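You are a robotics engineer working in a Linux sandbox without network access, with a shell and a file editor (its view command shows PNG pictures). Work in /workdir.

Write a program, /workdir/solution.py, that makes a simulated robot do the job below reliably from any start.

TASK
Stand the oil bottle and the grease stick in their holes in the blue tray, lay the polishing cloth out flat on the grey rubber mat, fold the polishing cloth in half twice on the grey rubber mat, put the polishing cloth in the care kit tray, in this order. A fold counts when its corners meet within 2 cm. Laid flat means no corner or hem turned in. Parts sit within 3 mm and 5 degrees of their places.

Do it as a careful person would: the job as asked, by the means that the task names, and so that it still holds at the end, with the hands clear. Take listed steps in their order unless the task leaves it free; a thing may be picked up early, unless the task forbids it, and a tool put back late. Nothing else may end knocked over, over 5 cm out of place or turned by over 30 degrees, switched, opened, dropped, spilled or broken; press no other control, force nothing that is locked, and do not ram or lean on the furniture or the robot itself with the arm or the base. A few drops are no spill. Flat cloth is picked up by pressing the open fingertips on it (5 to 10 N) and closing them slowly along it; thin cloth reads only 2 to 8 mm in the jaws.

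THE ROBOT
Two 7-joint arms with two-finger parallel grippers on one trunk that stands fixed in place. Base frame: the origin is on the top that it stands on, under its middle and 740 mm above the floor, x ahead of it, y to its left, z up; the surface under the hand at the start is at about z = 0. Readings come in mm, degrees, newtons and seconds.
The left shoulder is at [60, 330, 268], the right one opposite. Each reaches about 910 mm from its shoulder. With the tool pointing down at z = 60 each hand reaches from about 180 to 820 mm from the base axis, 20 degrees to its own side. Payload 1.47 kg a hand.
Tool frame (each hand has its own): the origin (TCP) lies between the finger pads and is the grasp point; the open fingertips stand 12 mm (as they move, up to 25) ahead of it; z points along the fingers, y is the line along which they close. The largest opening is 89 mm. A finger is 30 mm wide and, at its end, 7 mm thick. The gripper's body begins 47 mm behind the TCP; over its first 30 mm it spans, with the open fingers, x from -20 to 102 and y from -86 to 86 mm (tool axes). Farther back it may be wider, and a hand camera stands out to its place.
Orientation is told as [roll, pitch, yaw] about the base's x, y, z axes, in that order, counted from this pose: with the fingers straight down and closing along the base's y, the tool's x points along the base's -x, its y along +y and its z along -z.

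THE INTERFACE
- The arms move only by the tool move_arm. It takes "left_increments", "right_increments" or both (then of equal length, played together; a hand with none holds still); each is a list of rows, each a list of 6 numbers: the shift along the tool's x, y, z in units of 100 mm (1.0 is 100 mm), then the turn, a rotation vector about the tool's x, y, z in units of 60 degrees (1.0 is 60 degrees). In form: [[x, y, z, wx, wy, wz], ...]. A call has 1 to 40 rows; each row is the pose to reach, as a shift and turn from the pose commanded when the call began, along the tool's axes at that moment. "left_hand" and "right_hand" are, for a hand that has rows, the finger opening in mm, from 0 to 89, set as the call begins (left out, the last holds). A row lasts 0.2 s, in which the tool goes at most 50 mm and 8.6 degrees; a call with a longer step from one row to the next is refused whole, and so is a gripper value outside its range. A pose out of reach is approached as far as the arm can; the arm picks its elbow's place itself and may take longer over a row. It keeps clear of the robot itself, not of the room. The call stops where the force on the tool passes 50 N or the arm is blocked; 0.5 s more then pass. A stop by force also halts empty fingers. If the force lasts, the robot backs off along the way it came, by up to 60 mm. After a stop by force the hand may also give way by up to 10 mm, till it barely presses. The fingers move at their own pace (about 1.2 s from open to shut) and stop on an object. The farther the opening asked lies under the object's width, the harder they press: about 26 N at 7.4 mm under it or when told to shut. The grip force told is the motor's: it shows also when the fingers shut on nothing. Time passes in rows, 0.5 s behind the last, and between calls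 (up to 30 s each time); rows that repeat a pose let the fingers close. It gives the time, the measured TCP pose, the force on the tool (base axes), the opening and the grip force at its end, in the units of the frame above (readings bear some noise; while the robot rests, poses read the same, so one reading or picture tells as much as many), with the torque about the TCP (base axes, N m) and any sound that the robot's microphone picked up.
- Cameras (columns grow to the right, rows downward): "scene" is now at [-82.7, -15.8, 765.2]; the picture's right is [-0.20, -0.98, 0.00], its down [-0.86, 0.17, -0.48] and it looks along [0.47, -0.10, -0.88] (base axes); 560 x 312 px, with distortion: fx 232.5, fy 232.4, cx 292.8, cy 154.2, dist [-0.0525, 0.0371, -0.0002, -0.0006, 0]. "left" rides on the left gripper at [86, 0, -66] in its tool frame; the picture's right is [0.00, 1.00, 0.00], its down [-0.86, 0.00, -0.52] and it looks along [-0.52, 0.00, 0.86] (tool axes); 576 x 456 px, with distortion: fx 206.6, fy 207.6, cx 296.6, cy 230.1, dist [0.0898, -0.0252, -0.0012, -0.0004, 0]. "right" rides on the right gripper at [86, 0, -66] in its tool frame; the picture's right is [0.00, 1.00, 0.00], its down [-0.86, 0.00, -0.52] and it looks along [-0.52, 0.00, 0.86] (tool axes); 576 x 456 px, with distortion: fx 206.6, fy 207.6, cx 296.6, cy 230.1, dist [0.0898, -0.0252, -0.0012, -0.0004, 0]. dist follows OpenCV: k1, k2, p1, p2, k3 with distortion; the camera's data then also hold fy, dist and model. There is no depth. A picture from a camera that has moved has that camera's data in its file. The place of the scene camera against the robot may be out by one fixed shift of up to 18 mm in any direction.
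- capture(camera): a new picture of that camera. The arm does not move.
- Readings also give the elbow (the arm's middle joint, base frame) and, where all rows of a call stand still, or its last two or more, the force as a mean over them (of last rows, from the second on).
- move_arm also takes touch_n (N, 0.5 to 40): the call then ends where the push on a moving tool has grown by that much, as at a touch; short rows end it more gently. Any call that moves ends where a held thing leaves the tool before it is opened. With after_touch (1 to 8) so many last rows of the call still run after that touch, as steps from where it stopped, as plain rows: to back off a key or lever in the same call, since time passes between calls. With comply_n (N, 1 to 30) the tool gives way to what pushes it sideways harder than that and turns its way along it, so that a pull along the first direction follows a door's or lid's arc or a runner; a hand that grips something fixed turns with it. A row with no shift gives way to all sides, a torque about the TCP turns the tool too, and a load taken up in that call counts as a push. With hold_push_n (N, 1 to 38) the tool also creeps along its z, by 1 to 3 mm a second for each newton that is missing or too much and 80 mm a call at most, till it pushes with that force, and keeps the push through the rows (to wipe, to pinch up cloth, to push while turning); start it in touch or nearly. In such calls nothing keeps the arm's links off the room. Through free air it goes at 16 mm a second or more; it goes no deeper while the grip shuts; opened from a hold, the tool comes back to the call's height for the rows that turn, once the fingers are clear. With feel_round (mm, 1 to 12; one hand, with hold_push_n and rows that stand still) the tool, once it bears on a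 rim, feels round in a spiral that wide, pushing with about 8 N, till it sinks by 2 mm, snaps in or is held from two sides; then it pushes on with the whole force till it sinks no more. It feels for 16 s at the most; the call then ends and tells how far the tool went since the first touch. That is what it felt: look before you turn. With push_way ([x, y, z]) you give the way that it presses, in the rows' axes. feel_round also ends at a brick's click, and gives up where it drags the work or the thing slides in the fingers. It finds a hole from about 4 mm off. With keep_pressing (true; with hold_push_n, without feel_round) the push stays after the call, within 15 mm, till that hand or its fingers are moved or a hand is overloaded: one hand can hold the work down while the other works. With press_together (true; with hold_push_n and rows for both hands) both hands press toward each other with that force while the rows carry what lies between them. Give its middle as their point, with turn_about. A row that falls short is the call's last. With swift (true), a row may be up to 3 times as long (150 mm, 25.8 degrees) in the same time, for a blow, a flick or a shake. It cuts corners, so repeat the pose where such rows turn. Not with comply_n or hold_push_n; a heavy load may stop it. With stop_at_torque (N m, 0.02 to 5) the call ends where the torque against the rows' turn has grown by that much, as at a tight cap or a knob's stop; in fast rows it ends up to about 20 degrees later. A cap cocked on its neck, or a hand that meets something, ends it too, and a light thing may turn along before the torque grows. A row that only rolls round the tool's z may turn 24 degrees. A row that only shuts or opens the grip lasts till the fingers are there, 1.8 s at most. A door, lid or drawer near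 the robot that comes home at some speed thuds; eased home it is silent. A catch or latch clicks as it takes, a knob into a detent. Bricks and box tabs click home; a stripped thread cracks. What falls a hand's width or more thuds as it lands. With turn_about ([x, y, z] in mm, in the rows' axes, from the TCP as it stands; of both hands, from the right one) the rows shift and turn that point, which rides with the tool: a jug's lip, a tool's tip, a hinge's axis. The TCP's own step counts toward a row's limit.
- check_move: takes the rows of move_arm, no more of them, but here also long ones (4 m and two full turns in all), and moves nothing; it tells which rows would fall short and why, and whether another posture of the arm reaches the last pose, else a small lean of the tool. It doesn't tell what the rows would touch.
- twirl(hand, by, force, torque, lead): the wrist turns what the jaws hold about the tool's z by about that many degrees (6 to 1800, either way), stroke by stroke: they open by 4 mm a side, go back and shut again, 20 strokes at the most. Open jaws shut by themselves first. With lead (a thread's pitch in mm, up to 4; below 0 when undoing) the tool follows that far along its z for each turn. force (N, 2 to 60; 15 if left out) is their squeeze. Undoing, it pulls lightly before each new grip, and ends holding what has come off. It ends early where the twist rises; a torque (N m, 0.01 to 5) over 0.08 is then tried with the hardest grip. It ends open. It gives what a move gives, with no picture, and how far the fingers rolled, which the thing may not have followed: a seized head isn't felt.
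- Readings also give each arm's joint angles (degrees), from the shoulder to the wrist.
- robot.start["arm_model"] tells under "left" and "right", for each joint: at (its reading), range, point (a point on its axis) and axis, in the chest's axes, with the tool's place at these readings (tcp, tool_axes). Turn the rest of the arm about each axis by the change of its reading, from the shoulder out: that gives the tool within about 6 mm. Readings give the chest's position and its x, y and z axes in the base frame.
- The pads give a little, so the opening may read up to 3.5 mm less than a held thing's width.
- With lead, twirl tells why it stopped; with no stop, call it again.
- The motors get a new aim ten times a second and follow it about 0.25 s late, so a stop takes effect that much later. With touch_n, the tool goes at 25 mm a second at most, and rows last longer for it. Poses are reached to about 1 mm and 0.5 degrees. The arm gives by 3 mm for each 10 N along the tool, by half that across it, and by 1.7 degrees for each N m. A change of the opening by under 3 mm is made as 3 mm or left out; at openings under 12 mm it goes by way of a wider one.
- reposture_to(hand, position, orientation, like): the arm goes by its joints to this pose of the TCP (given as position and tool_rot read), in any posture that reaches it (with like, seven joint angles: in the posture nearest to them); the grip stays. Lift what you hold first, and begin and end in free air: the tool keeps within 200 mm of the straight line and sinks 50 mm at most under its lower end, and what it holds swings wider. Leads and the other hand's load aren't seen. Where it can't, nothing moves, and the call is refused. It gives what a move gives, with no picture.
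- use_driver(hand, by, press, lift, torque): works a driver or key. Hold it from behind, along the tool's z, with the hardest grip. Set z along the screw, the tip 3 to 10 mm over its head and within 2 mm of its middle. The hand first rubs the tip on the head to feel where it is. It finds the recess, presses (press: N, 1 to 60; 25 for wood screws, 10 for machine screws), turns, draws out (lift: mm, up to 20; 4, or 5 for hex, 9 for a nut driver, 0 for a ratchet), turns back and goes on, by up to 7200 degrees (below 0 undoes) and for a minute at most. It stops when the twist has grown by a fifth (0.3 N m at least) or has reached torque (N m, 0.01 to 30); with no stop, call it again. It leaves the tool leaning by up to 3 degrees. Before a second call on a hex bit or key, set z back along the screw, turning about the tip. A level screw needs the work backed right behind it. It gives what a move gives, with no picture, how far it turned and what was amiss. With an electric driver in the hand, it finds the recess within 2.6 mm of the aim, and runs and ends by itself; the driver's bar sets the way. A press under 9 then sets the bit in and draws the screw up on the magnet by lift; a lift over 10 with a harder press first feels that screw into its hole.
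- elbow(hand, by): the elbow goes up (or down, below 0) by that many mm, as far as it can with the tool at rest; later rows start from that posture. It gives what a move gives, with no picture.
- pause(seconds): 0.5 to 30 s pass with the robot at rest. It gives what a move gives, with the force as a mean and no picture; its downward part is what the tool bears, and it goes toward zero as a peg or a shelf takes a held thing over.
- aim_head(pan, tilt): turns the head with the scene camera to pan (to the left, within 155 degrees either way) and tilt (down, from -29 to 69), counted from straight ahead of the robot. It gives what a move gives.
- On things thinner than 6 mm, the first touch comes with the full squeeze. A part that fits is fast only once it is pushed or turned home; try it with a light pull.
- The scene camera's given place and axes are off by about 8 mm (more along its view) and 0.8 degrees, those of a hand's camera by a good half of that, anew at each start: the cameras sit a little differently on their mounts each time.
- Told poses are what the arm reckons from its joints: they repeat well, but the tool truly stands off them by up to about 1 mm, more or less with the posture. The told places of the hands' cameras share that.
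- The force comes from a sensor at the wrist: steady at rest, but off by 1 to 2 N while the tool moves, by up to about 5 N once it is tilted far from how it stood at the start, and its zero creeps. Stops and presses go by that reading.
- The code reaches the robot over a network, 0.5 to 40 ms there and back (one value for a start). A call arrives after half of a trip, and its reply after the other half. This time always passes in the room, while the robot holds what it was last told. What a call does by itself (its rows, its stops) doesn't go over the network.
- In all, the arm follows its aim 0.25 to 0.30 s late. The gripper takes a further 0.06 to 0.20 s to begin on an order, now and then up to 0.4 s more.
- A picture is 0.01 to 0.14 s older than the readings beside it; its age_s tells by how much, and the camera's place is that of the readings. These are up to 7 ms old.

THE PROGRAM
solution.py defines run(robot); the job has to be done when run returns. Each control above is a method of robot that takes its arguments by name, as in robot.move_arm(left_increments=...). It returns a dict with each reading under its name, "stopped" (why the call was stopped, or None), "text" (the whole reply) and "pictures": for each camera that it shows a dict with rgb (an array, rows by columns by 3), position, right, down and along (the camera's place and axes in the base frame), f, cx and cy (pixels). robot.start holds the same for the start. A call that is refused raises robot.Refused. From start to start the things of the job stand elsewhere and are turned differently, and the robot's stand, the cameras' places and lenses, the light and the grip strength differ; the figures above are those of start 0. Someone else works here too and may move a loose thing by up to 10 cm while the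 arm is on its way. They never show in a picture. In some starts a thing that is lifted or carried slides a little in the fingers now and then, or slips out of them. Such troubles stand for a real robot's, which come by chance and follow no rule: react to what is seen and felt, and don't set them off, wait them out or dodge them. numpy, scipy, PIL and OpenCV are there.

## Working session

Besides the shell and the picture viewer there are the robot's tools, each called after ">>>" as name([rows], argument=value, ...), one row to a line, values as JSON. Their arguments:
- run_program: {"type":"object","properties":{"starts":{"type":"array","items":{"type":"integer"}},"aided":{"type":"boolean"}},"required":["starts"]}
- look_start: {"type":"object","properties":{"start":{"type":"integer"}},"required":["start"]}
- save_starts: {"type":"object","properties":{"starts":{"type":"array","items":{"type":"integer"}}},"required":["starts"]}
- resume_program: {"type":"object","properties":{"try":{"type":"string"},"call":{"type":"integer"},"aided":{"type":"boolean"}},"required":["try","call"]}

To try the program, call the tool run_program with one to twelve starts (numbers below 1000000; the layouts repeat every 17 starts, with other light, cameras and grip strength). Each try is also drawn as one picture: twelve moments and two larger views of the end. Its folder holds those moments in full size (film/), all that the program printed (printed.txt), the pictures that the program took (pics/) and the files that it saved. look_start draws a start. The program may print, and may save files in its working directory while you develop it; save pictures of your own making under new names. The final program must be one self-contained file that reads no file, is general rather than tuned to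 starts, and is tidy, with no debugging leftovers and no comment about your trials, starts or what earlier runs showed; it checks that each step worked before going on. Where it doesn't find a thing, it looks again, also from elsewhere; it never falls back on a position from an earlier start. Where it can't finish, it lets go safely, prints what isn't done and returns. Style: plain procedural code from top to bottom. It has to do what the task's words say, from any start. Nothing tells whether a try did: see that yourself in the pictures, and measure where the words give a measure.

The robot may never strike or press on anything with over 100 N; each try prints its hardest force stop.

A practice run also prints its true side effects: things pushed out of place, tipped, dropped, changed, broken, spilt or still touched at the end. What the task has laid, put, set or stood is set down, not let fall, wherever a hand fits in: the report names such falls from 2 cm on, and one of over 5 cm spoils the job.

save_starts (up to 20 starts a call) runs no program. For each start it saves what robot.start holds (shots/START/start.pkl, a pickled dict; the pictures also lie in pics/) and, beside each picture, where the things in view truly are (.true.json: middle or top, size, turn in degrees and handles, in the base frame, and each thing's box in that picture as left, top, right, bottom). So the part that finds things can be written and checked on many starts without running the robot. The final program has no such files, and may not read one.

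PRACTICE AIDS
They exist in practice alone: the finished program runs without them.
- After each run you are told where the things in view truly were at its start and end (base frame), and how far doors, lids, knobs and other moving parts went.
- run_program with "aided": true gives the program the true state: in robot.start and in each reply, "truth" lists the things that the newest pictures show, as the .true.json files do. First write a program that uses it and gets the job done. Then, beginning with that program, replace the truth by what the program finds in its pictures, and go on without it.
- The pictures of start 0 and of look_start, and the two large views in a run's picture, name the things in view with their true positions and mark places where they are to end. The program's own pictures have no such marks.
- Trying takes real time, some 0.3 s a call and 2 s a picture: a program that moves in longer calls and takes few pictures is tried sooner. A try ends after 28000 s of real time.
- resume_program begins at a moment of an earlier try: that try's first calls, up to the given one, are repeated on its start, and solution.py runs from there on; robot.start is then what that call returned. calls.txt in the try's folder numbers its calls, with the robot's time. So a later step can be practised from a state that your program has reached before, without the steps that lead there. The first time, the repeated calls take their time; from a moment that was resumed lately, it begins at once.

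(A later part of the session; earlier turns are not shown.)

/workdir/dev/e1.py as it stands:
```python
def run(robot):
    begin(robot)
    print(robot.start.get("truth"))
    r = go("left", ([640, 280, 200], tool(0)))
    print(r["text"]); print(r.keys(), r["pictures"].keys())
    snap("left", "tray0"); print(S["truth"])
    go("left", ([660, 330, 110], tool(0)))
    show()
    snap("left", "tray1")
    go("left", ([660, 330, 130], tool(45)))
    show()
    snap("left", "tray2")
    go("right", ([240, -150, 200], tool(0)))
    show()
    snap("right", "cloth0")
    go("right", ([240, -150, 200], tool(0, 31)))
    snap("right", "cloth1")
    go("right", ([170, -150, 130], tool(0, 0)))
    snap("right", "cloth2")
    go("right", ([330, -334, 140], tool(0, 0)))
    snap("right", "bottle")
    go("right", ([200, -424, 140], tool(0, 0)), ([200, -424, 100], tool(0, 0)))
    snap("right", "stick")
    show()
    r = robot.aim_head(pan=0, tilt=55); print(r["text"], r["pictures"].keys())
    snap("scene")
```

```bash
cd /workdir; wc -l src/*.py; ls dev; cat tmp/e1.py
```

```text
  389 src/p0_head.py
  499 src/p1_sight.py
  190 src/p2_parts.py
  437 src/p3_cloth.py
  257 src/p4_fold.py
   43 src/p5_run.py
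 1815 total
an1.py
an2.py
an3.py
an4.py
base0.py
build.sh
crop.py
cs.py
e1.py
e10.py
e11.py
e12.py
e13.py
e14.py
e15.py
e16.py
e17.py
e18.py
e19.py
e2.py
e20.py
e21.py
e22.py
e3.py
e4.py
e5.py
e6.py
e7.py
e8.py
e9.py
ed.py
fl.py
hooks.py
klib.py
lay.py
load.py
m1.py
m2.py
m3.py
m4.py
mlib.py
mock.py
mont.py
n1.py
n2.py
n3.py
n4.py
nlib.py
o1.py
olib.py
pk.py
pm.py
q1.py
r1.py
res.py
sum.py
tr.py
trace.py
tv.py
tv2.py
vis0.py
x1.py
x2.py
x3.py
x4.py
y1.py
y2.py
y3.py
ylib.py
z1.py
z2.py
z3.py
z4.py
zoom.py
exec(open('dev/ed.py').read())
f='src/p0_head.py'
sub(f,'''PINCH_FOLDED = [''','''PINCH_FLAT = [(60, gap) for gap in (44, 33, 23, 13, 0)]
PINCH_FOLDED = [''')
sub(f,'''LAYS = [[(lead, 322), (lead - 8, 304), (lead / 2 + 80, 284), (20, 50), (0, 24)] for lead in (370, 342, 310)]''',
'''LAYS = [[(lead, 316), (lead - 45, 272), (20, 50), (0, 24)] for lead in (360, 332, 300)]''')
f='src/p3_cloth.py'
sub(f,'''def hover_for_pinch(grips):
    travel({hand: jaws_pose(hand, grip, *PINCH[0], 90) for hand, grip in grips.items()}, grip=PINCH[0][1], rest=1, exact=False)


def on_one_level(picture, grip):''','''def hover_for_pinch(grips, stances=PINCH):
    travel({hand: jaws_pose(hand, grip, *stances[0], 90) for hand, grip in grips.items()}, grip=stances[0][1], rest=1, exact=False)


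def on_one_level(picture, grip, depth, gap):''')
sub(f,"finger = edge + (shift - 16) * inward","finger = edge + (shift + depth - gap - 4) * inward")
sub(f,"ground_height(edge + (shift + 42) * inward)","ground_height(edge + (shift + depth) * inward)")
sub(f,"on_one_level(picture_of[hand], grip) for","on_one_level(picture_of[hand], grip, *stances[0]) for")
sub(f,'''def pinch_corners(grips):
    """Take a corner with each hand, after a close look at it."""
    hover_for_pinch(grips)''','''def pinch_corners(grips, stack=LAYER, stances=PINCH):
    """Take a corner with each hand, after a close look at it."""
    hover_for_pinch(grips, stances)''')
sub(f,"    close_on(grips, pictures, 8)\n","    close_on(grips, pictures, 8, stack, stances)\n")
sub(f,'''def plan_hem(ends, slant, middles, facing):''','''def plan_hem(ends, middles, facing):''')
sub(f,'''    width -= 80 * way(slant)[1]
''','''    width -= CLOTH - FLAT_WIDTH
''')
sub(f,'''        inward, yaw = way(slant) @ [body, -outward], bearing(way(slant) @ [-outward, -body])
        tips = [at(corner + 30 * inward, MAT_Z),''','''        inward, yaw = unit(body - outward), bearing(-outward - body)
        tips = [at(corner + 40 * inward, MAT_Z),''')
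sub(f,"jaws_pose(hand, grips[hand], *PINCH[0], MAT_Z)[1]","jaws_pose(hand, grips[hand], *PINCH_FLAT[0], MAT_Z)[1]")
sub(f,"+ 20 + 5 * max(250 - width, 0)]","+ 20]")
sub(f,"        # The cameras go on the outside where they can; between hands that are close they have no room.\n","        # The cameras go on the outside where they can.\n")
sub(f,'''def plan_lay(side):''','''def plan_lay(side, width):''')
sub(f,"side * (CLOTH / 2 - 25) * way(facing)","side * (width / 2 - 8) * way(facing)")
sub(f,"hem_cost(middles[::4], facing, 290)","hem_cost(middles[::3], facing, width)")
sub(f,'''    _, middles, facing = plan_lay(side)
    carry_hem(middles[:1], facing, width, rest=3)
    carry_hem(middles[1:], facing, width)
    G["cloth"] = G["mat"][0]
''','''    _, middles, facing = plan_lay(side, width)
    carry_hem(middles[:1], facing, width, rest=3)
    carry_hem(middles[1:], facing, width)
    G["cloth"], G["last hem"] = G["mat"][0], middles[-1][:2]
''')
sub(f,'''    """The grips and the side of the best hem that lies whole and flat, or None."""''','''    """The grips and the side of the best hem that looks whole and flat, or None.

    A hem that is turned in looks much the same, and stays so in the fingers: the one held last has to wait its turn.
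    """''')
sub(f,'''            _, middles, facing = plan_lay(side)
            cost, grips = plan_hem(ends, 45, middles[::4], facing)
''','''            _, middles, facing = plan_lay(side, FLAT_WIDTH)
            cost, grips = plan_hem(ends, middles[::3], facing)
            cost += 250 * (G["last hem"] is not None and length(ends.mean(0) - G["last hem"]) < 90)
''')
sub(f,"jaws_pose(hand, grip, *PINCH[0], z) for z in (CLEAR, MAT_Z)","jaws_pose(hand, grip, *PINCH_FLAT[0], z) for z in (CLEAR, MAT_Z)")
sub(f,'''    pinch_corners(grips)
    lift_hem(side''','''    pinch_corners(grips, 0, PINCH_FLAT)
    lift_hem(side''')
sub(f,"            return fault < 13","            return fault < 10")
sub('src/p0_head.py',"BAY, CLOTH = 224.0, 330.0\n","BAY, CLOTH = 224.0, 330.0\nFLAT_WIDTH = 265.0              # about how far apart the hands hold a hem\n")
sub('src/p5_run.py','"cloth": None, "inward"','"cloth": None, "last hem": None, "inward"')
f='src/p1_sight.py'
sub(f,'''    fault = max(length(near[near.sum(1).argmin()]), np.abs(near[near.max(1) < 42].min(1)).max(initial=0))
''','''    depth, aside = local(near, (0, 0), 45).T
    blunt = np.ptp(aside[depth < depth.min() + 6]) - 14
    fault = max(length(near[depth.argmin()]), blunt, np.abs(near[near.max(1) < 42].min(1)).max(initial=0))
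''')
f='src/p4_fold.py'
sub(f,"    end = bay_middle() + 48 * entry\n","    end = bay_middle() + (104 - PINCH_FOLDED[-1][0]) * entry\n")
sub(f,'''    hover_for_pinch(grips)
    close_on(grips, {"left": capture("left")}, 16''','''    hover_for_pinch(grips, PINCH_FOLDED)
    close_on(grips, {"left": capture("left")}, 16''')
```

```bash
cd /workdir; cat src/p0_head.py src/p1_sight.py
```

```text
"""Stow the oil bottle and the grease stick, then flatten, fold and stow the polishing cloth.

Lengths are in mm and angles in degrees, in the robot's base frame. A step that
finds it has not worked raises RuntimeError; its caller lets go, looks again and
starts over from what it sees.
"""
import itertools

import cv2
import numpy as np
from scipy.ndimage import gaussian_filter1d, map_coordinates, maximum_filter1d
from scipy.optimize import least_squares, minimize
from scipy.spatial.transform import Rotation

HANDS = ("left", "right")
OTHER = {"left": "right", "right": "left"}
SIDE = {"left": 1, "right": -1}
UP = np.array([0.0, 0.0, 1.0])
TOOL_DOWN = np.diag([-1.0, 1.0, -1.0])
TIP = 25.0                      # shut fingertips ahead of the TCP
CLEAR = 150.0                   # TCP height that clears everything on the table
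HOVER = 82.0                    # how far above its grasp a hand clears a part
LOW, OVER_TRAY = 14.0, 46.0     # a carried part's foot above the table, and above the tray
APART = 225.0                   # hands this far apart cannot meet, however they are turned
EASY_POSTURE = (-25, -10, 0, 115, 0, 75)
GRIPPER = np.array([(x, y, z) for x in (-15, 15) for half, z in ((35, 22), (45, -10), (70, -47)) for y in (-half, half)]
                   + [(x, y, -47) for x in (45, 75, 102) for y in (-30, 0, 30)])

MAT_SIZE, MAT_Z = (410.0, 370.0), 3.0
TRAY_SIZE, TRAY_Z, TRAY_FLOOR = (234.0, 294.0), 30.0, 4.0
STRIP_Z, HOLE_FLOOR, STRIP_OFFSET, HOLE_OFFSET, BAY_OFFSET = 27.0, 6.0, 115.0, 68.5, 30.0
BAY, CLOTH = 224.0, 330.0

LAYER = 1.3
PUSH = 9                        # N, of the fingertips on cloth

# Stances of the fingers at an edge of the cloth: how far inside it the inner one stands, and their gap.
# On the folded cloth it first draws the top layer back, as the bottom layer will lag when it is dragged.
PINCH = [(42, gap) for gap in (54, 38, 25, 14, 0)]
PINCH_FOLDED = [(36, 54), (44, 54), (44, 38), (44, 25), (44, 14), (44, 0)]
SMOOTH = [(64, gap) for gap in (40, 52, 64, 74)]
SMOOTH_LONG = [(72, gap) for gap in (20, 33, 46, 59, 72, 84)]
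WIPE = [(depth, 20) for depth in (72, 67, 62)]
RIDGE_GAPS = (46, 35, 24, 12, 0)

# Ways of the fingertips, as distance toward the cloth's body and height above the mat.
# They end a little above it, where a pinched edge has room to spring open.
DRAG = [(430, 440), (380, 330), (30, 50), (0, 30)]
TRAIL = [(310, 310), (280, 270), (20, 42), (0, 26)]
LAYS = [[(lead, 322), (lead - 8, 304), (lead / 2 + 80, 284), (20, 50), (0, 24)] for lead in (370, 342, 310)]
FOLD_LAYS = [[(lead, 170), (lead - 15, 150), (0.72 * lead, 130), (0.47 * lead, 94), (45, 43), (0, 24)] for lead in (320, 290, 260, 230)]
INTO_BAY = [(215, 56), (150, 56), (70, 46), (20, 32), (0, 22)]

# By the layers that a fold takes: the half turns that the hands may have, and the rolls with which they may lay it down.
FLIPS = {1: (0, 180), 2: (0,)}
ROLLS = {1: (0,), 2: (28, 20, 12)}

# Outlines are rings (height from, radius from, height to, radius to, colour). The
# first of the colours is the one to search for, and lies about the key height.
PARTS = {
    "oil bottle": {
        "width": 32, "height": 94, "hole": 17.4, "colours": ("red", "yellow", "white"), "key height": 75,
        "outline": [(0, 15.8, 26.5, 15.8, "white"), (26.5, 15.8, 52, 15.8, "yellow"), (52, 15.8, 57, 15, "white"),
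                    (57, 15, 65.5, 9, "white"), (65.5, 8.5, 76.7, 8.5, "red"), (76.7, 3.4, 94, 1.6, "red")]},
    "grease stick": {
        "width": 22, "height": 64, "hole": 12.2, "colours": ("sky", "black"), "key height": 24,
        "outline": [(1.5, 10, 52.4, 10.3, "sky"), (52.4, 10.6, 64, 10.6, "black")]},
}

G = {}                          # the robot, its last reading and what has been found


# ---------------------------------------------------------------- geometry

def way(angle):
    return np.array([np.cos(np.radians(angle)), np.sin(np.radians(angle))])


def bearing(v):
    return np.degrees(np.arctan2(v[1], v[0]))


def wrap(angle):
    return (angle + 180) % 360 - 180


def length(v):
    return np.linalg.norm(v, axis=-1)


def unit(v):
    return v / np.maximum(length(v), 1e-9)[..., None]


def at(xy, z):
    xy = np.asarray(xy, float)[..., :2]
    return np.concatenate([xy, np.broadcast_to(z, xy.shape[:-1])[..., None]], -1)


def local(points, middle, angle):
    """Points of the table in the axes of something that lies at middle, turned by angle."""
    return (np.asarray(points)[..., :2] - middle) @ np.c_[way(angle), way(angle + 90)]


def beyond_mat(points):
    """How far points lie outside the mat; below zero inside it."""
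    return (np.abs(local(points, *G["mat"])) - np.divide(MAT_SIZE, 2)).max(-1)


def beyond_tray(points):
    return (np.abs(local(points, *G["tray"])) - np.divide(TRAY_SIZE[::-1], 2)).max(-1)


def turn(vector):
    return Rotation.from_rotvec(np.radians(vector)).as_matrix()


def leaning(direction, angle):
    """The turn that swings downward fingers toward a level direction."""
    return turn(angle * np.array([direction[1], -direction[0], 0.0]))


def tool(yaw):
    return turn(yaw * UP) @ TOOL_DOWN


# ---------------------------------------------------------------- reach

def azimuth(hand, p):
    return bearing(p[:2] - G["shoulder"][hand][:2])


def wrist_turn(hand, p, yaw):
    """Where the last joint stands in its travel, 0 to 360; it cannot pass those ends."""
    return SIDE[hand] * (yaw - azimuth(hand, p)) % 360


def overreach(hand, p, R, margin=0):
    """By how much the wrist would be too far from the shoulder or too near to it."""
    out = p - G["shoulder"][hand]
    wrist = out - 247 * R[:, 2] - 76 * unit(out - (out @ R[:, 2]) * R[:, 2])
    return max(length(wrist) - 635 + margin, 168 + margin - wrist[:2] @ unit(out[:2]), 0)


def lean_needed(hand, tip):
    """The least lean, outward or (below zero) inward, with which the fingertips reach tip."""
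    out = tip - G["shoulder"][hand]
    angles = np.array(sorted(np.arange(-46, 47, 2.0), key=abs))
    s, c = np.sin(np.radians(angles)), np.cos(np.radians(angles))
    radius = length(out[:2]) - (247 + TIP) * s - 76 * c
    height = out[2] + (247 + TIP) * c - 76 * s
    miss = np.maximum(np.maximum(np.hypot(radius, height) - 622, 172 - radius), 0)
    return angles[np.argmin(miss)], miss.min()


def tip_pose(hand, tip, yaw):
    """The pose with the fingertips at tip, upright where the arm allows."""
    R = leaning(way(azimuth(hand, tip)), lean_needed(hand, tip)[0]) @ tool(yaw)
    return tip - TIP * R[:, 2], R


def nearness(hand, tip):
    """By how much the fingertips are too near the robot's own body or the stowed parts."""
    cost = max(150 - length(tip[:2] - G["shoulder"][hand][:2]), 0) * (tip[2] < 200)
    cost += max(260 - length(tip[:2] - G["shoulder"][OTHER[hand]][:2]), 0)
    cost += max(170 - length(tip[:2]), 0)
    return cost + sum(max(120 - length(tip[:2] - place), 0) for place in G["stowed"].values()) * (tip[2] < 110) / 2


def strain(hand, tip):
    """How awkward a place is for a hand: its lean, and its nearness to what it must not touch."""
    lean, miss = lean_needed(hand, tip)
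    return abs(lean) + 3 * miss + nearness(hand, tip)


def yaw_cost(hand, tips, yaws):
    """How badly a run of poses suits the last joint, or swings the camera into something."""
    angles = np.unwrap([wrist_turn(hand, p, yaw) for p, yaw in zip(tips, yaws)], period=360)
    cost = 10 * max(14 - angles.min(), angles.max() - 346, 0) + np.abs(angles - 170).max() / 40
    for tip, yaw in zip(tips, yaws):
        camera = tip[:2] - 95 * way(yaw)
        cost += max(110 - length(camera), 0)
        cost += sum(max(130 - length(camera - G["shoulder"][h][:2]), 0) for h in HANDS)
        cost += sum(max(85 - length(camera - place), 0) for place in G["stowed"].values()) * (tip[2] < 70)
        if OTHER[hand] in G["holding"]:
            cost += max(170 - length(camera - pose_of(OTHER[hand])[0][:2]), 0)
    return cost


def best_yaw(hand, tips, yaws):
    """The fingers look alike after half a turn: give the first yaw in its better version."""
    return yaws[0] + min((0, 180), key=lambda k: yaw_cost(hand, tips, np.add(yaws, k)))


# ---------------------------------------------------------------- motion

def reading(hand, name):
    return G["reading"][hand + "_" + name]


def pose_of(hand):
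    R = Rotation.from_euler("xyz", reading(hand, "tool_rot"), degrees=True).as_matrix()
    return np.array(reading(hand, "position"), float), R @ TOOL_DOWN


def shifted(hand, by):
    p, R = pose_of(hand)
    return p + by, R


def yaw_and_lean(hand, p, R):
    axis = np.cross(-UP, R[:, 2])
    lean = unit(axis) * np.degrees(np.arctan2(length(axis), -R[2, 2]))
    turned = wrist_turn(hand, p, bearing(-(turn(lean).T @ R)[:, 0]))
    if np.allclose(p, pose_of(hand)[0]) and np.allclose(R, pose_of(hand)[1]):
        joint = reading(hand, "joint angles")[6] + 180
        turned = joint + wrap(turned - joint)
    return azimuth(hand, p) + SIDE[hand] * turned, lean


def between(hand, start, end, count, arc):
    """Poses from start to end, straight or in an arc about the shoulder, within the last joint's travel."""
    (p0, _), (p1, _) = start, end
    (yaw0, lean0), (yaw1, lean1) = yaw_and_lean(hand, *start), yaw_and_lean(hand, *end)
    centre = G["shoulder"][hand][:2]
    poses = []
    for t in np.arange(1, count + 1) / count:
        p = p0 + t * (p1 - p0)
        if arc:
            radius = (1 - t) * length(p0[:2] - centre) + t * length(p1[:2] - centre)
            p = at(centre + radius * way((1 - t) * azimuth(hand, p0) + t * azimuth(hand, p1)), p[2])
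        poses.append((p, turn(lean0 + t * (lean1 - lean0)) @ tool(yaw0 + t * (yaw1 - yaw0))))
    return poses


def increment(start, end):
    (p0, R0), (p1, R1) = start, end
    return np.r_[R0.T @ (p1 - p0) / 100, np.degrees(Rotation.from_matrix(R0.T @ R1).as_rotvec()) / 60]


def rows_needed(hand, start, end, step, arc):
    poses = [start] + between(hand, start, end, 12, arc)
    steps = np.array([increment(a, b) for a, b in zip(poses, poses[1:])])
    return max(1, int(np.ceil(12 * max(100 * length(steps[:, :3]).max() / step, 60 * length(steps[:, 3:]).max() / 8))))


def play(paths, grip=None, starts=None, **options):
    """Run one call's worth of poses for each hand, counted from its start or else from where it is."""
    for hand, poses in paths.items():
        options[hand + "_increments"] = [increment(starts[hand] if starts else pose_of(hand), pose).tolist() for pose in poses]
        if grip is not None:
            options[hand + "_hand"] = float(grip)
    try:
        G["reading"] = G["robot"].move_arm(**options)
    except G["robot"].Refused as refusal:
        raise RuntimeError("a move was refused: %s" % refusal)
    return G["reading"]["stopped"]


def move(goals, step=45, grip=None, rest=0, arc=False, exact=True, **options):
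    """Take the hands, in step, through their lists of poses. True if a touch ended the move."""
    goals = {hand: list(poses) for hand, poses in goals.items()}
    for _ in range(12):
        paths, stage = {hand: [] for hand in goals}, []
        starts = {hand: pose_of(hand) for hand in goals}
        for k, ends in enumerate(zip(*goals.values())):
            ends = dict(zip(goals, ends))
            count = max(rows_needed(hand, starts[hand], ends[hand], step, arc) for hand in goals)
            for hand in goals:
                paths[hand] += between(hand, starts[hand], ends[hand], count, arc)
            starts = ends
            stage += [k] * count
        paths = {hand: (poses + poses[-1:] * rest)[:40] for hand, poses in paths.items()}
        stopped = play(paths, grip, **options)
        grip, done = None, 40
        if stopped and "left the tool" in stopped:
            # Cloth that settles in the jaws is told in the same words as a loss.
            check_hold()
            done = int(stopped.split("row ")[1].split()[0]) - 1
        elif stopped and "touch_n" in options:
            return True
        elif stopped:
            raise RuntimeError("the arm was stopped: " + stopped)
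        elif exact:
            for hand, poses in paths.items():
                miss = increment(pose_of(hand), poses[-1])
                if 100 * length(miss[:3]) > 12 or 60 * length(miss[3:]) > 6:
                    raise RuntimeError("the %s hand fell short of its aim" % hand)
        if done >= len(stage):
            check_hold()
            return False
        goals = {hand: poses[stage[done]:] for hand, poses in goals.items()}
    raise RuntimeError("a move kept being stopped")


def in_reach(goals):
    """Whether the hands can go through their lists of poses, in step, from where they are."""
    rows = {}
    for hand, poses in goals.items():
        legs = [between(hand, *leg, 3, k == 0) for k, leg in enumerate(itertools.pairwise([pose_of(hand), *poses]))]
        rows[hand + "_increments"] = [increment(pose_of(hand), pose).tolist() for leg in legs for pose in leg]
    try:
        return "short" not in G["robot"].check_move(**rows)["text"]
    except G["robot"].Refused:
        return False


def check_hold():
    for hand, least in G["holding"].items():
        if reading(hand, "finger_gap") < least:
            raise RuntimeError("the %s hand lost its hold" % hand)


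def stay(hands, rows=1, grip=None, **options):
    return play({hand: [pose_of(hand)] * rows for hand in hands}, grip, **options)


def release(hands, gap):
    for hand in hands:
        G["holding"].pop(hand, None)
    stay(hands, 3, gap)


def parked(hand):
    """Off to the hand's own side, with its wrist turned much as it is."""
    angle = SIDE[hand] * 25
    turned = np.clip(reading(hand, "joint angles")[6] + 180, 60, 300)
    return at(G["shoulder"][hand][:2] + 380 * way(angle), 300), tool(angle + SIDE[hand] * turned)


def untwist(hand):
    """Park an arm anew whose shoulder has wound up toward the end of its travel."""
    joints = reading(hand, "joint angles")
    if abs(joints[0]) > 125 or abs(joints[2]) > 100:
        p, R = pose_of(hand)
        move({hand: [(at(p, max(p[2], 230)), R)]}, exact=False)
        p, R = parked(hand)
        try:
            G["reading"] = G["robot"].reposture_to(hand=hand, position=p.tolist(), orientation=[0, 0, float(bearing(-R[:, 0]))],
                                                   like=[*EASY_POSTURE, joints[6]])
        except G["robot"].Refused as refusal:
            print("The %s arm stays as it is: %s" % (hand, refusal))


def travel(goals, **options):
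    """Take empty hands to their poses over everything on the table; an idle hand makes room."""
    empty = [hand for hand in HANDS if hand not in G["holding"]]
    for hand in empty:
        if hand not in goals or length(goals[hand][0] - pose_of(hand)[0]) > 100:
            untwist(hand)
    travel_together({hand: parked(hand) for hand in empty if hand not in goals and length(pose_of(hand)[0] - parked(hand)[0]) > 30},
                    grip=89, exact=False)
    travel_together(goals, **options)
< truncated lines 354-596 >
...] += first["told_axes"].T @ at(middle - first_middle, 0)
        pictures.append(first)
    fit_mat(pictures, middle, angle)


# ---------------------------------------------------------------- the tray

def fit_hole(picture, near, radius, reach):
    """The best round rim of this radius near a place, dark inside: its contrast and its middle."""
    spokes = way(np.arange(0, 360, 7.5)).T
    for half, cell in ((reach, 1.5), (1.5, 0.25)):
        middles = grid(near, half, cell).reshape(-1, 1, 2)
        inner, outer = (colour(picture, "light", at(middles + r * spokes, STRIP_Z)) for r in (radius - 1.2, radius + 2))
        contrast = np.sqrt(np.clip((outer - inner) / (outer + 5), 0, 0.6)).mean(1)
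        contrast *= colour(picture, "black", at(middles + (radius + 3) * spokes, STRIP_Z)).mean(1) > 0.6
        near = middles[contrast.argmax(), 0]
    return contrast.max(), near


def fit_tray(picture, near):
    """The tray's middle and the direction from its hole strip to its bay, or None."""
    bands = [("blue", -5, 0), ("green", 4, 14)]
    _, middle, angle = best_rectangle(picture, near, 330, TRAY_Z, TRAY_SIZE, bands, 4, range(0, 180, 3))
    score, middle, angle = best_rectangle(picture, middle, 210, TRAY_Z, TRAY_SIZE, bands, 1.5, angle + np.arange(-3, 3.1))
    strip = grid((0, 0), 20, 5).reshape(-1, 2) * (1, 5)
    ends = [at(middle - (STRIP_OFFSET + strip[:, :1]) * way(a) + strip[:, 1:] * way(a + 90), STRIP_Z)
            for a in (angle + 90, angle - 90)]
    dark = [colour(picture, "black", end).mean() for end in ends]
    return (middle, angle + (90, -90)[np.argmax(dark)]) if score > 0.5 and max(dark) > 0.25 else None


def tell_holes(picture, middle, angle):
    """Which end of the strip has which part's hole, told by their sizes, or None."""
    def contrasts(ends):
        return [fit_hole(picture, middle - STRIP_OFFSET * way(angle) + end * HOLE_OFFSET * way(angle + 90),
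                         part["hole"], 9)[0] for end, part in zip(ends, PARTS.values())]
    ends = max(((1, -1), (-1, 1)), key=lambda ends: sum(contrasts(ends)))
    return dict(zip(PARTS, ends)) if min(contrasts(ends)) > 0.3 else None


def find_tray():
    bands = [("blue", -400, -5), ("green", 8, 25)]
    for picture in search_pictures(["left"], G["tray"] and G["tray"][0]):
        score, near, _ = best_rectangle(picture, G["shoulder"]["left"][:2] + (250, 0), 620, TRAY_Z / 2, TRAY_SIZE,
                                        bands, 6, range(0, 180, 6))
        if score > 0.45:
            if picture["camera"] == "scene" or length(picture["place"][:2] - near) > 200:
                picture = look_down("left", near, 280)
            tray = fit_tray(picture, near)
            G["hole end"] = G["hole end"] or tray and tell_holes(picture, *tray)
            if tray and G["hole end"]:
                G["tray"], G["tray picture"] = tray, picture
                G["stowed"] = {name: hole_of(name) for name in G["stowed"]}
                return
    raise RuntimeError("the tray was not found")


def hole_of(name):
    middle, angle = G["tray"]
    return middle - STRIP_OFFSET * way(angle) + G["hole end"][name] * HOLE_OFFSET * way(angle + 90)


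# ---------------------------------------------------------------- finding the bottle and the stick

def ground_height(points):
    height = np.where(beyond_mat(points) < 0, MAT_Z, 0.0)
    if G["tray"]:
        on_strip = local(points, *G["tray"])[..., 0] < -STRIP_OFFSET + 30
        height = np.where(beyond_tray(points) < 0, np.where(on_strip, STRIP_Z, TRAY_FLOOR), height)
    return height


def part_match(picture, part, foot, axis, lowest=0):
    """Draw the part over the picture: how well its colours agree, and how much table shows round it."""
    across = unit(np.cross(axis, (0.1, 0.2, 1.0)))
    spokes = way(np.arange(0, 360, 15)).T @ [across, np.cross(axis, across)]
    level = (picture["place"] - foot) @ axis
    rings = sorted((ring for ring in part["outline"] if ring[2] > lowest), key=lambda ring: -abs(ring[0] + ring[2] - 2 * level))
    hulls = project(picture, np.array([np.r_[foot + max(z0, lowest) * axis + r0 * spokes, foot + z1 * axis + r1 * spokes]
                                       for z0, r0, z1, r1, _ in rings])).transpose(1, 2, 0)
    low, high = np.floor(hulls.min((0, 1))).astype(int), np.ceil(hulls.max((0, 1))).astype(int)
    margin = 3 + (high - low).min() // 4
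    if (low < -margin).any() or (high >= np.add(picture["rgb"].shape[:2], margin)).any() or (high - low).max() > 330:
        return 0, 0
    low, high = np.maximum(low - margin, 0), np.minimum(high + margin, picture["rgb"].shape[:2])
    box = np.s_[low[0]:high[0], low[1]:high[1]]
    drawing = np.zeros((*(3 * (high - low)), 3), np.uint8)
    for hull, ring in zip(hulls, rings):
        corners = np.int32(((hull - low)[:, ::-1] * 3 + 1) * 16)
        cv2.fillConvexPoly(drawing, cv2.convexHull(corners), [255 * (c == ring[4]) for c in part["colours"]], shift=4)
    drawing = cv2.GaussianBlur(cv2.resize(drawing, tuple((high - low)[::-1]), interpolation=cv2.INTER_AREA) / 255, (0, 0), 0.7)
    whole = drawing.sum(-1)
    around = (1 - whole) / (1 - whole).sum()
    agreement = []
    for k, name in enumerate(part["colours"]):
        drawn, shown = drawing[..., k], layer(picture, name)[box]
        if name in ("white", "black"):
            # These two count outside the drawing only where the ground has little of them.
            shown = shown * np.maximum(np.minimum(2 * whole, 1), 1 - 4 * (shown * around).sum())
        slack = 0.02 * whole.sum() + 4
        agreement.append((2 * (drawn * shown).sum() + slack) / ((drawn ** 2).sum() + (shown ** 2).sum() + slack))
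    table = np.max([layer(picture, name)[box] for name in ("green", "grey", "blue")], 0)
    return np.prod(agreement) ** (1 / len(agreement)), (table * around).sum()


def part_pose(part, x):
    """A foot and an axis: of a part standing at x, y, or lying there toward a third number's bearing."""
    if len(x) == 2:
        return at(x, ground_height(x)), UP
    axis = at(way(x[2]), 0)
    return at(x[:2], ground_height(x[:2]) + part["width"] / 2) - part["key height"] * axis, axis


def climb(quality, x):
    """The best quality near a first guess, and where it is."""
    simplex = np.vstack([x, x + np.diag([3, 3, 8][:len(x)])])
    result = minimize(lambda x: -quality(x), x, method="Nelder-Mead",
                      options=dict(initial_simplex=simplex, xatol=0.1, fatol=0.01))
    return -result.fun, result.x


def fit_upright(picture, name, foot, lowest=0):
    """An upright part whose foot is at a known height: its quality of match and its place."""
    return climb(lambda x: part_match(picture, PARTS[name], at(x, foot[2]), UP, lowest)[0], foot[:2])


def sightings(picture, name, near=(400, 50), reach=700):
    """What may be the part, standing or lying, best first: each its quality of match, foot and axis."""
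    part = PARTS[name]
    spots = grid(near, reach, 3)
    reachable = (spots[..., 0] > 30) & (np.minimum(*(length(spots - G["shoulder"][hand][:2]) for hand in HANDS)) < 820)
    found = []
    for lying in (False, True):
        height = part["width"] / 2 if lying else part["key height"]
        mask = reachable & (colour(picture, part["colours"][0], at(spots, ground_height(spots) + height)) > 0.5)
        _, _, stats, middles = cv2.connectedComponentsWithStats(np.uint8(mask))
        for middle in middles[(stats[:, 4] > 8) & (stats[:, 4] < 700)]:
            spot = spots[0, 0] + 3 * middle[::-1]
            tries = [np.r_[spot, angle] for angle in range(0, 360, 20)] if lying else [spot]
            x = max(tries, key=lambda x: part_match(picture, part, *part_pose(part, x))[0])
            agreement, table = part_match(picture, part, *part_pose(part, x))
            if agreement > 0.3 and table > 0.3:
                quality, x = climb(lambda x: part_match(picture, part, *part_pose(part, x))[0] - 0.03 * lying, x)
                # The tray's blue floor dulls the match.
                found.append((quality + 0.08 * (ground_height(x[:2]) == TRAY_FLOOR), *part_pose(part, x)))
    return sorted(found, key=lambda sighting: -sighting[0]) + [(0, None, None)]


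def nearer_hand(place):
    return min(HANDS, key=lambda hand: strain(hand, at(place, 100)) + length(place[:2] - G["shoulder"][hand][:2]) / 10)


def find_part(name):
    """A part's foot and axis. What is not seen plainly gets a closer look."""
    looked_at = []
    for picture in search_pictures(("right", "left")):
        for quality, foot, axis in sightings(picture, name)[:3]:
            if 0.45 < quality < 0.88 and all(length(foot - place) > 60 for place in looked_at):
                looked_at.append(foot)
                hand = nearer_hand(foot)
                aside = foot[:2] + 100 * way(azimuth(hand, foot) - SIDE[hand] * 30)
                quality, foot, axis = sightings(look_down(hand, aside, 190, 150), name, foot[:2], 130)[0]
            if quality >= 0.86:
                return foot, axis
    raise RuntimeError("the %s was not found" % name)


# ---------------------------------------------------------------- the cloth's outline

def cloth_outline(picture, near, half, z=MAT_Z + 1, cell=1.0):
    """The edge of the largest yellow patch, anticlockwise, with a point to each mm."""
    ground = grid(near, half, cell)
    yellow = cv2.GaussianBlur(colour(picture, "yellow", at(ground, z)), (0, 0), 0.8) > 0.5
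    contours = cv2.findContours(np.uint8(yellow), cv2.RETR_EXTERNAL, cv2.CHAIN_APPROX_NONE)[0]
    contour = max(contours, key=cv2.contourArea, default=None)
    if contour is None or cv2.contourArea(contour) * cell ** 2 < 4000:
        return None
    points = ground[0, 0] + cell * contour[:, 0, ::-1]
    points = gaussian_filter1d(points[::1 if area(points) > 0 else -1], 1.5, axis=0, mode="wrap")
    run = np.r_[0, np.cumsum(length(np.roll(points, -1, 0) - points))]
    return np.stack([np.interp(np.arange(0, run[-1]), run, np.r_[x, x[0]]) for x in points.T], 1)


def area(outline):
    x, y = outline.T
    return (x @ np.roll(y, -1) - y @ np.roll(x, -1)) / 2


def box_of(outline):
    """The corners, anticlockwise, of the smallest rectangle round an outline."""
    box = cv2.boxPoints(cv2.minAreaRect(np.float32(outline))).astype(float)
    return box[::1 if area(box) > 0 else -1]


def inward_of(outline, reach=12):
    along = unit(np.roll(outline, -reach, 0) - np.roll(outline, reach, 0))
    return along[:, ::-1] * (-1, 1)


def bends(outline):
    """How sharply the outline turns at each point; above zero at a tip."""
    before, after = outline - np.roll(outline, 30, 0), np.roll(outline, -30, 0) - outline
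    return gaussian_filter1d(wrap(bearing(after.T) - bearing(before.T)), 2, mode="wrap")


def tips_of(picture, outline):
    """The outline's tips that are in plain view, in order. A tip's fault is how unlike a flat corner it looks."""
    outside = at(outline - 7 * inward_of(outline, 4), MAT_Z)
    free = sum(colour(picture, name, outside) for name in ("green", "grey"))
    bend = bends(outline)
    tips = []
    for k in np.flatnonzero((bend > 35) & (bend == maximum_filter1d(bend, 41, mode="wrap"))):
        runs = [(k + sign * np.arange(10, 60)) % len(outline) for sign in (1, -1)]
        if min(free[run].mean() for run in runs) > 0.5:
            (_, along_a), (_, along_b) = lines = [line_through(outline[run]) for run in runs]
            blunt = length(meeting(*lines) - outline[k])
            tips.append({"index": k, "place": meeting(*lines) if blunt < 15 else outline[k], "inward": unit(along_a + along_b),
                         "fault": blunt + 2 * max(waviness(outline[run]) for run in runs) + 20 * abs(along_a @ along_b)})
    return tips


def line_through(points):
    along = np.linalg.svd(points - points.mean(0), full_matrices=False)[2][0]
    return points.mean(0), along * np.sign(along @ (points[-1] - points[0]))


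def meeting(first, second):
    (a, along_a), (b, along_b) = first, second
    return a + np.linalg.lstsq(np.c_[along_a, -along_b], b - a, rcond=None)[0][0] * along_a


def waviness(points):
    middle, along = line_through(points)
    return np.abs(local(points, middle, bearing(along))[:, 1]).max()


def sides_of(corners):
    return length(np.roll(corners, -1, 0) - corners)


def corners_of(outline):
    """Where the four straight sides of an outline meet, whatever its own corners do; None if it has no such sides."""
    box = box_of(outline)
    if area(outline) < 0.85 * area(box):
        return None
    runs = []
    for a, b in zip(box, np.roll(box, -1, 0)):
        along, depth = local(outline, a, bearing(b - a)).T
        runs.append(outline[(np.abs(along / length(b - a) - 0.5) < 0.36) & (depth < 50)])
    if min(map(len, runs)) < 50 or max(map(waviness, runs)) > 9:
        return None
    return np.array([meeting(line_through(runs[k - 1]), line_through(runs[k])) for k in range(4)])


def corner_seen(picture, corner, inward):
    """Where the hems at a corner would meet, and by how much the cloth differs from a flat corner there."""
    outline, axes = cloth_outline(picture, corner, 140), bearing(inward) - 45
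    points = local(np.empty((0, 2)) if outline is None else outline, corner, axes)
    hems = [points[(np.abs(points[:, 1 - k] - 58) < 16) & (np.abs(points[:, k]) < 22), k] for k in (0, 1)]
    if min(map(len, hems)) < 20:
        raise RuntimeError("the cloth is no longer where it was")
    offset = np.array([np.median(hem) for hem in hems])
    near = points[length(points - offset) < 70] - offset
    fault = max(length(near[near.sum(1).argmin()]), np.abs(near[near.max(1) < 42].min(1)).max(initial=0))
    return corner + offset @ [way(axes), way(axes + 90)], fault


def tip_near(picture, guess, inward, reach):
    """The cloth's tip nearest to a guess that points much the same way, or None."""
    outline = cloth_outline(picture, guess, reach + 110)
    tips = [] if outline is None else tips_of(picture, outline)
    places = [tip["place"] for tip in tips if length(tip["place"] - guess) < reach and tip["inward"] @ inward > 0.4]
    return min(places, key=lambda place: length(place - guess), default=None)


def look_at_cloth(hand, near, height=320):
    picture = look_down(hand, near, height)
    return picture, cloth_outline(picture, near, 420)


def find_cloth():
    """A picture from above the cloth's middle, and its outline there."""
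    rough = (cloth_outline(picture, (380, 50), 650, 10, 3) for picture in search_pictures(HANDS))
    for near in itertools.chain([G["cloth"]], (None if o is None else box_of(o).mean(0) for o in rough)):
        for _ in range(0 if near is None else 3):
            picture, outline = look_at_cloth(nearer_hand(near), near)
            if outline is None:
                break
            G["cloth"] = box_of(outline).mean(0)
            if length(G["cloth"] - near) < 40:
                return picture, outline
            near = G["cloth"]
    raise RuntimeError("the cloth was not found")
```

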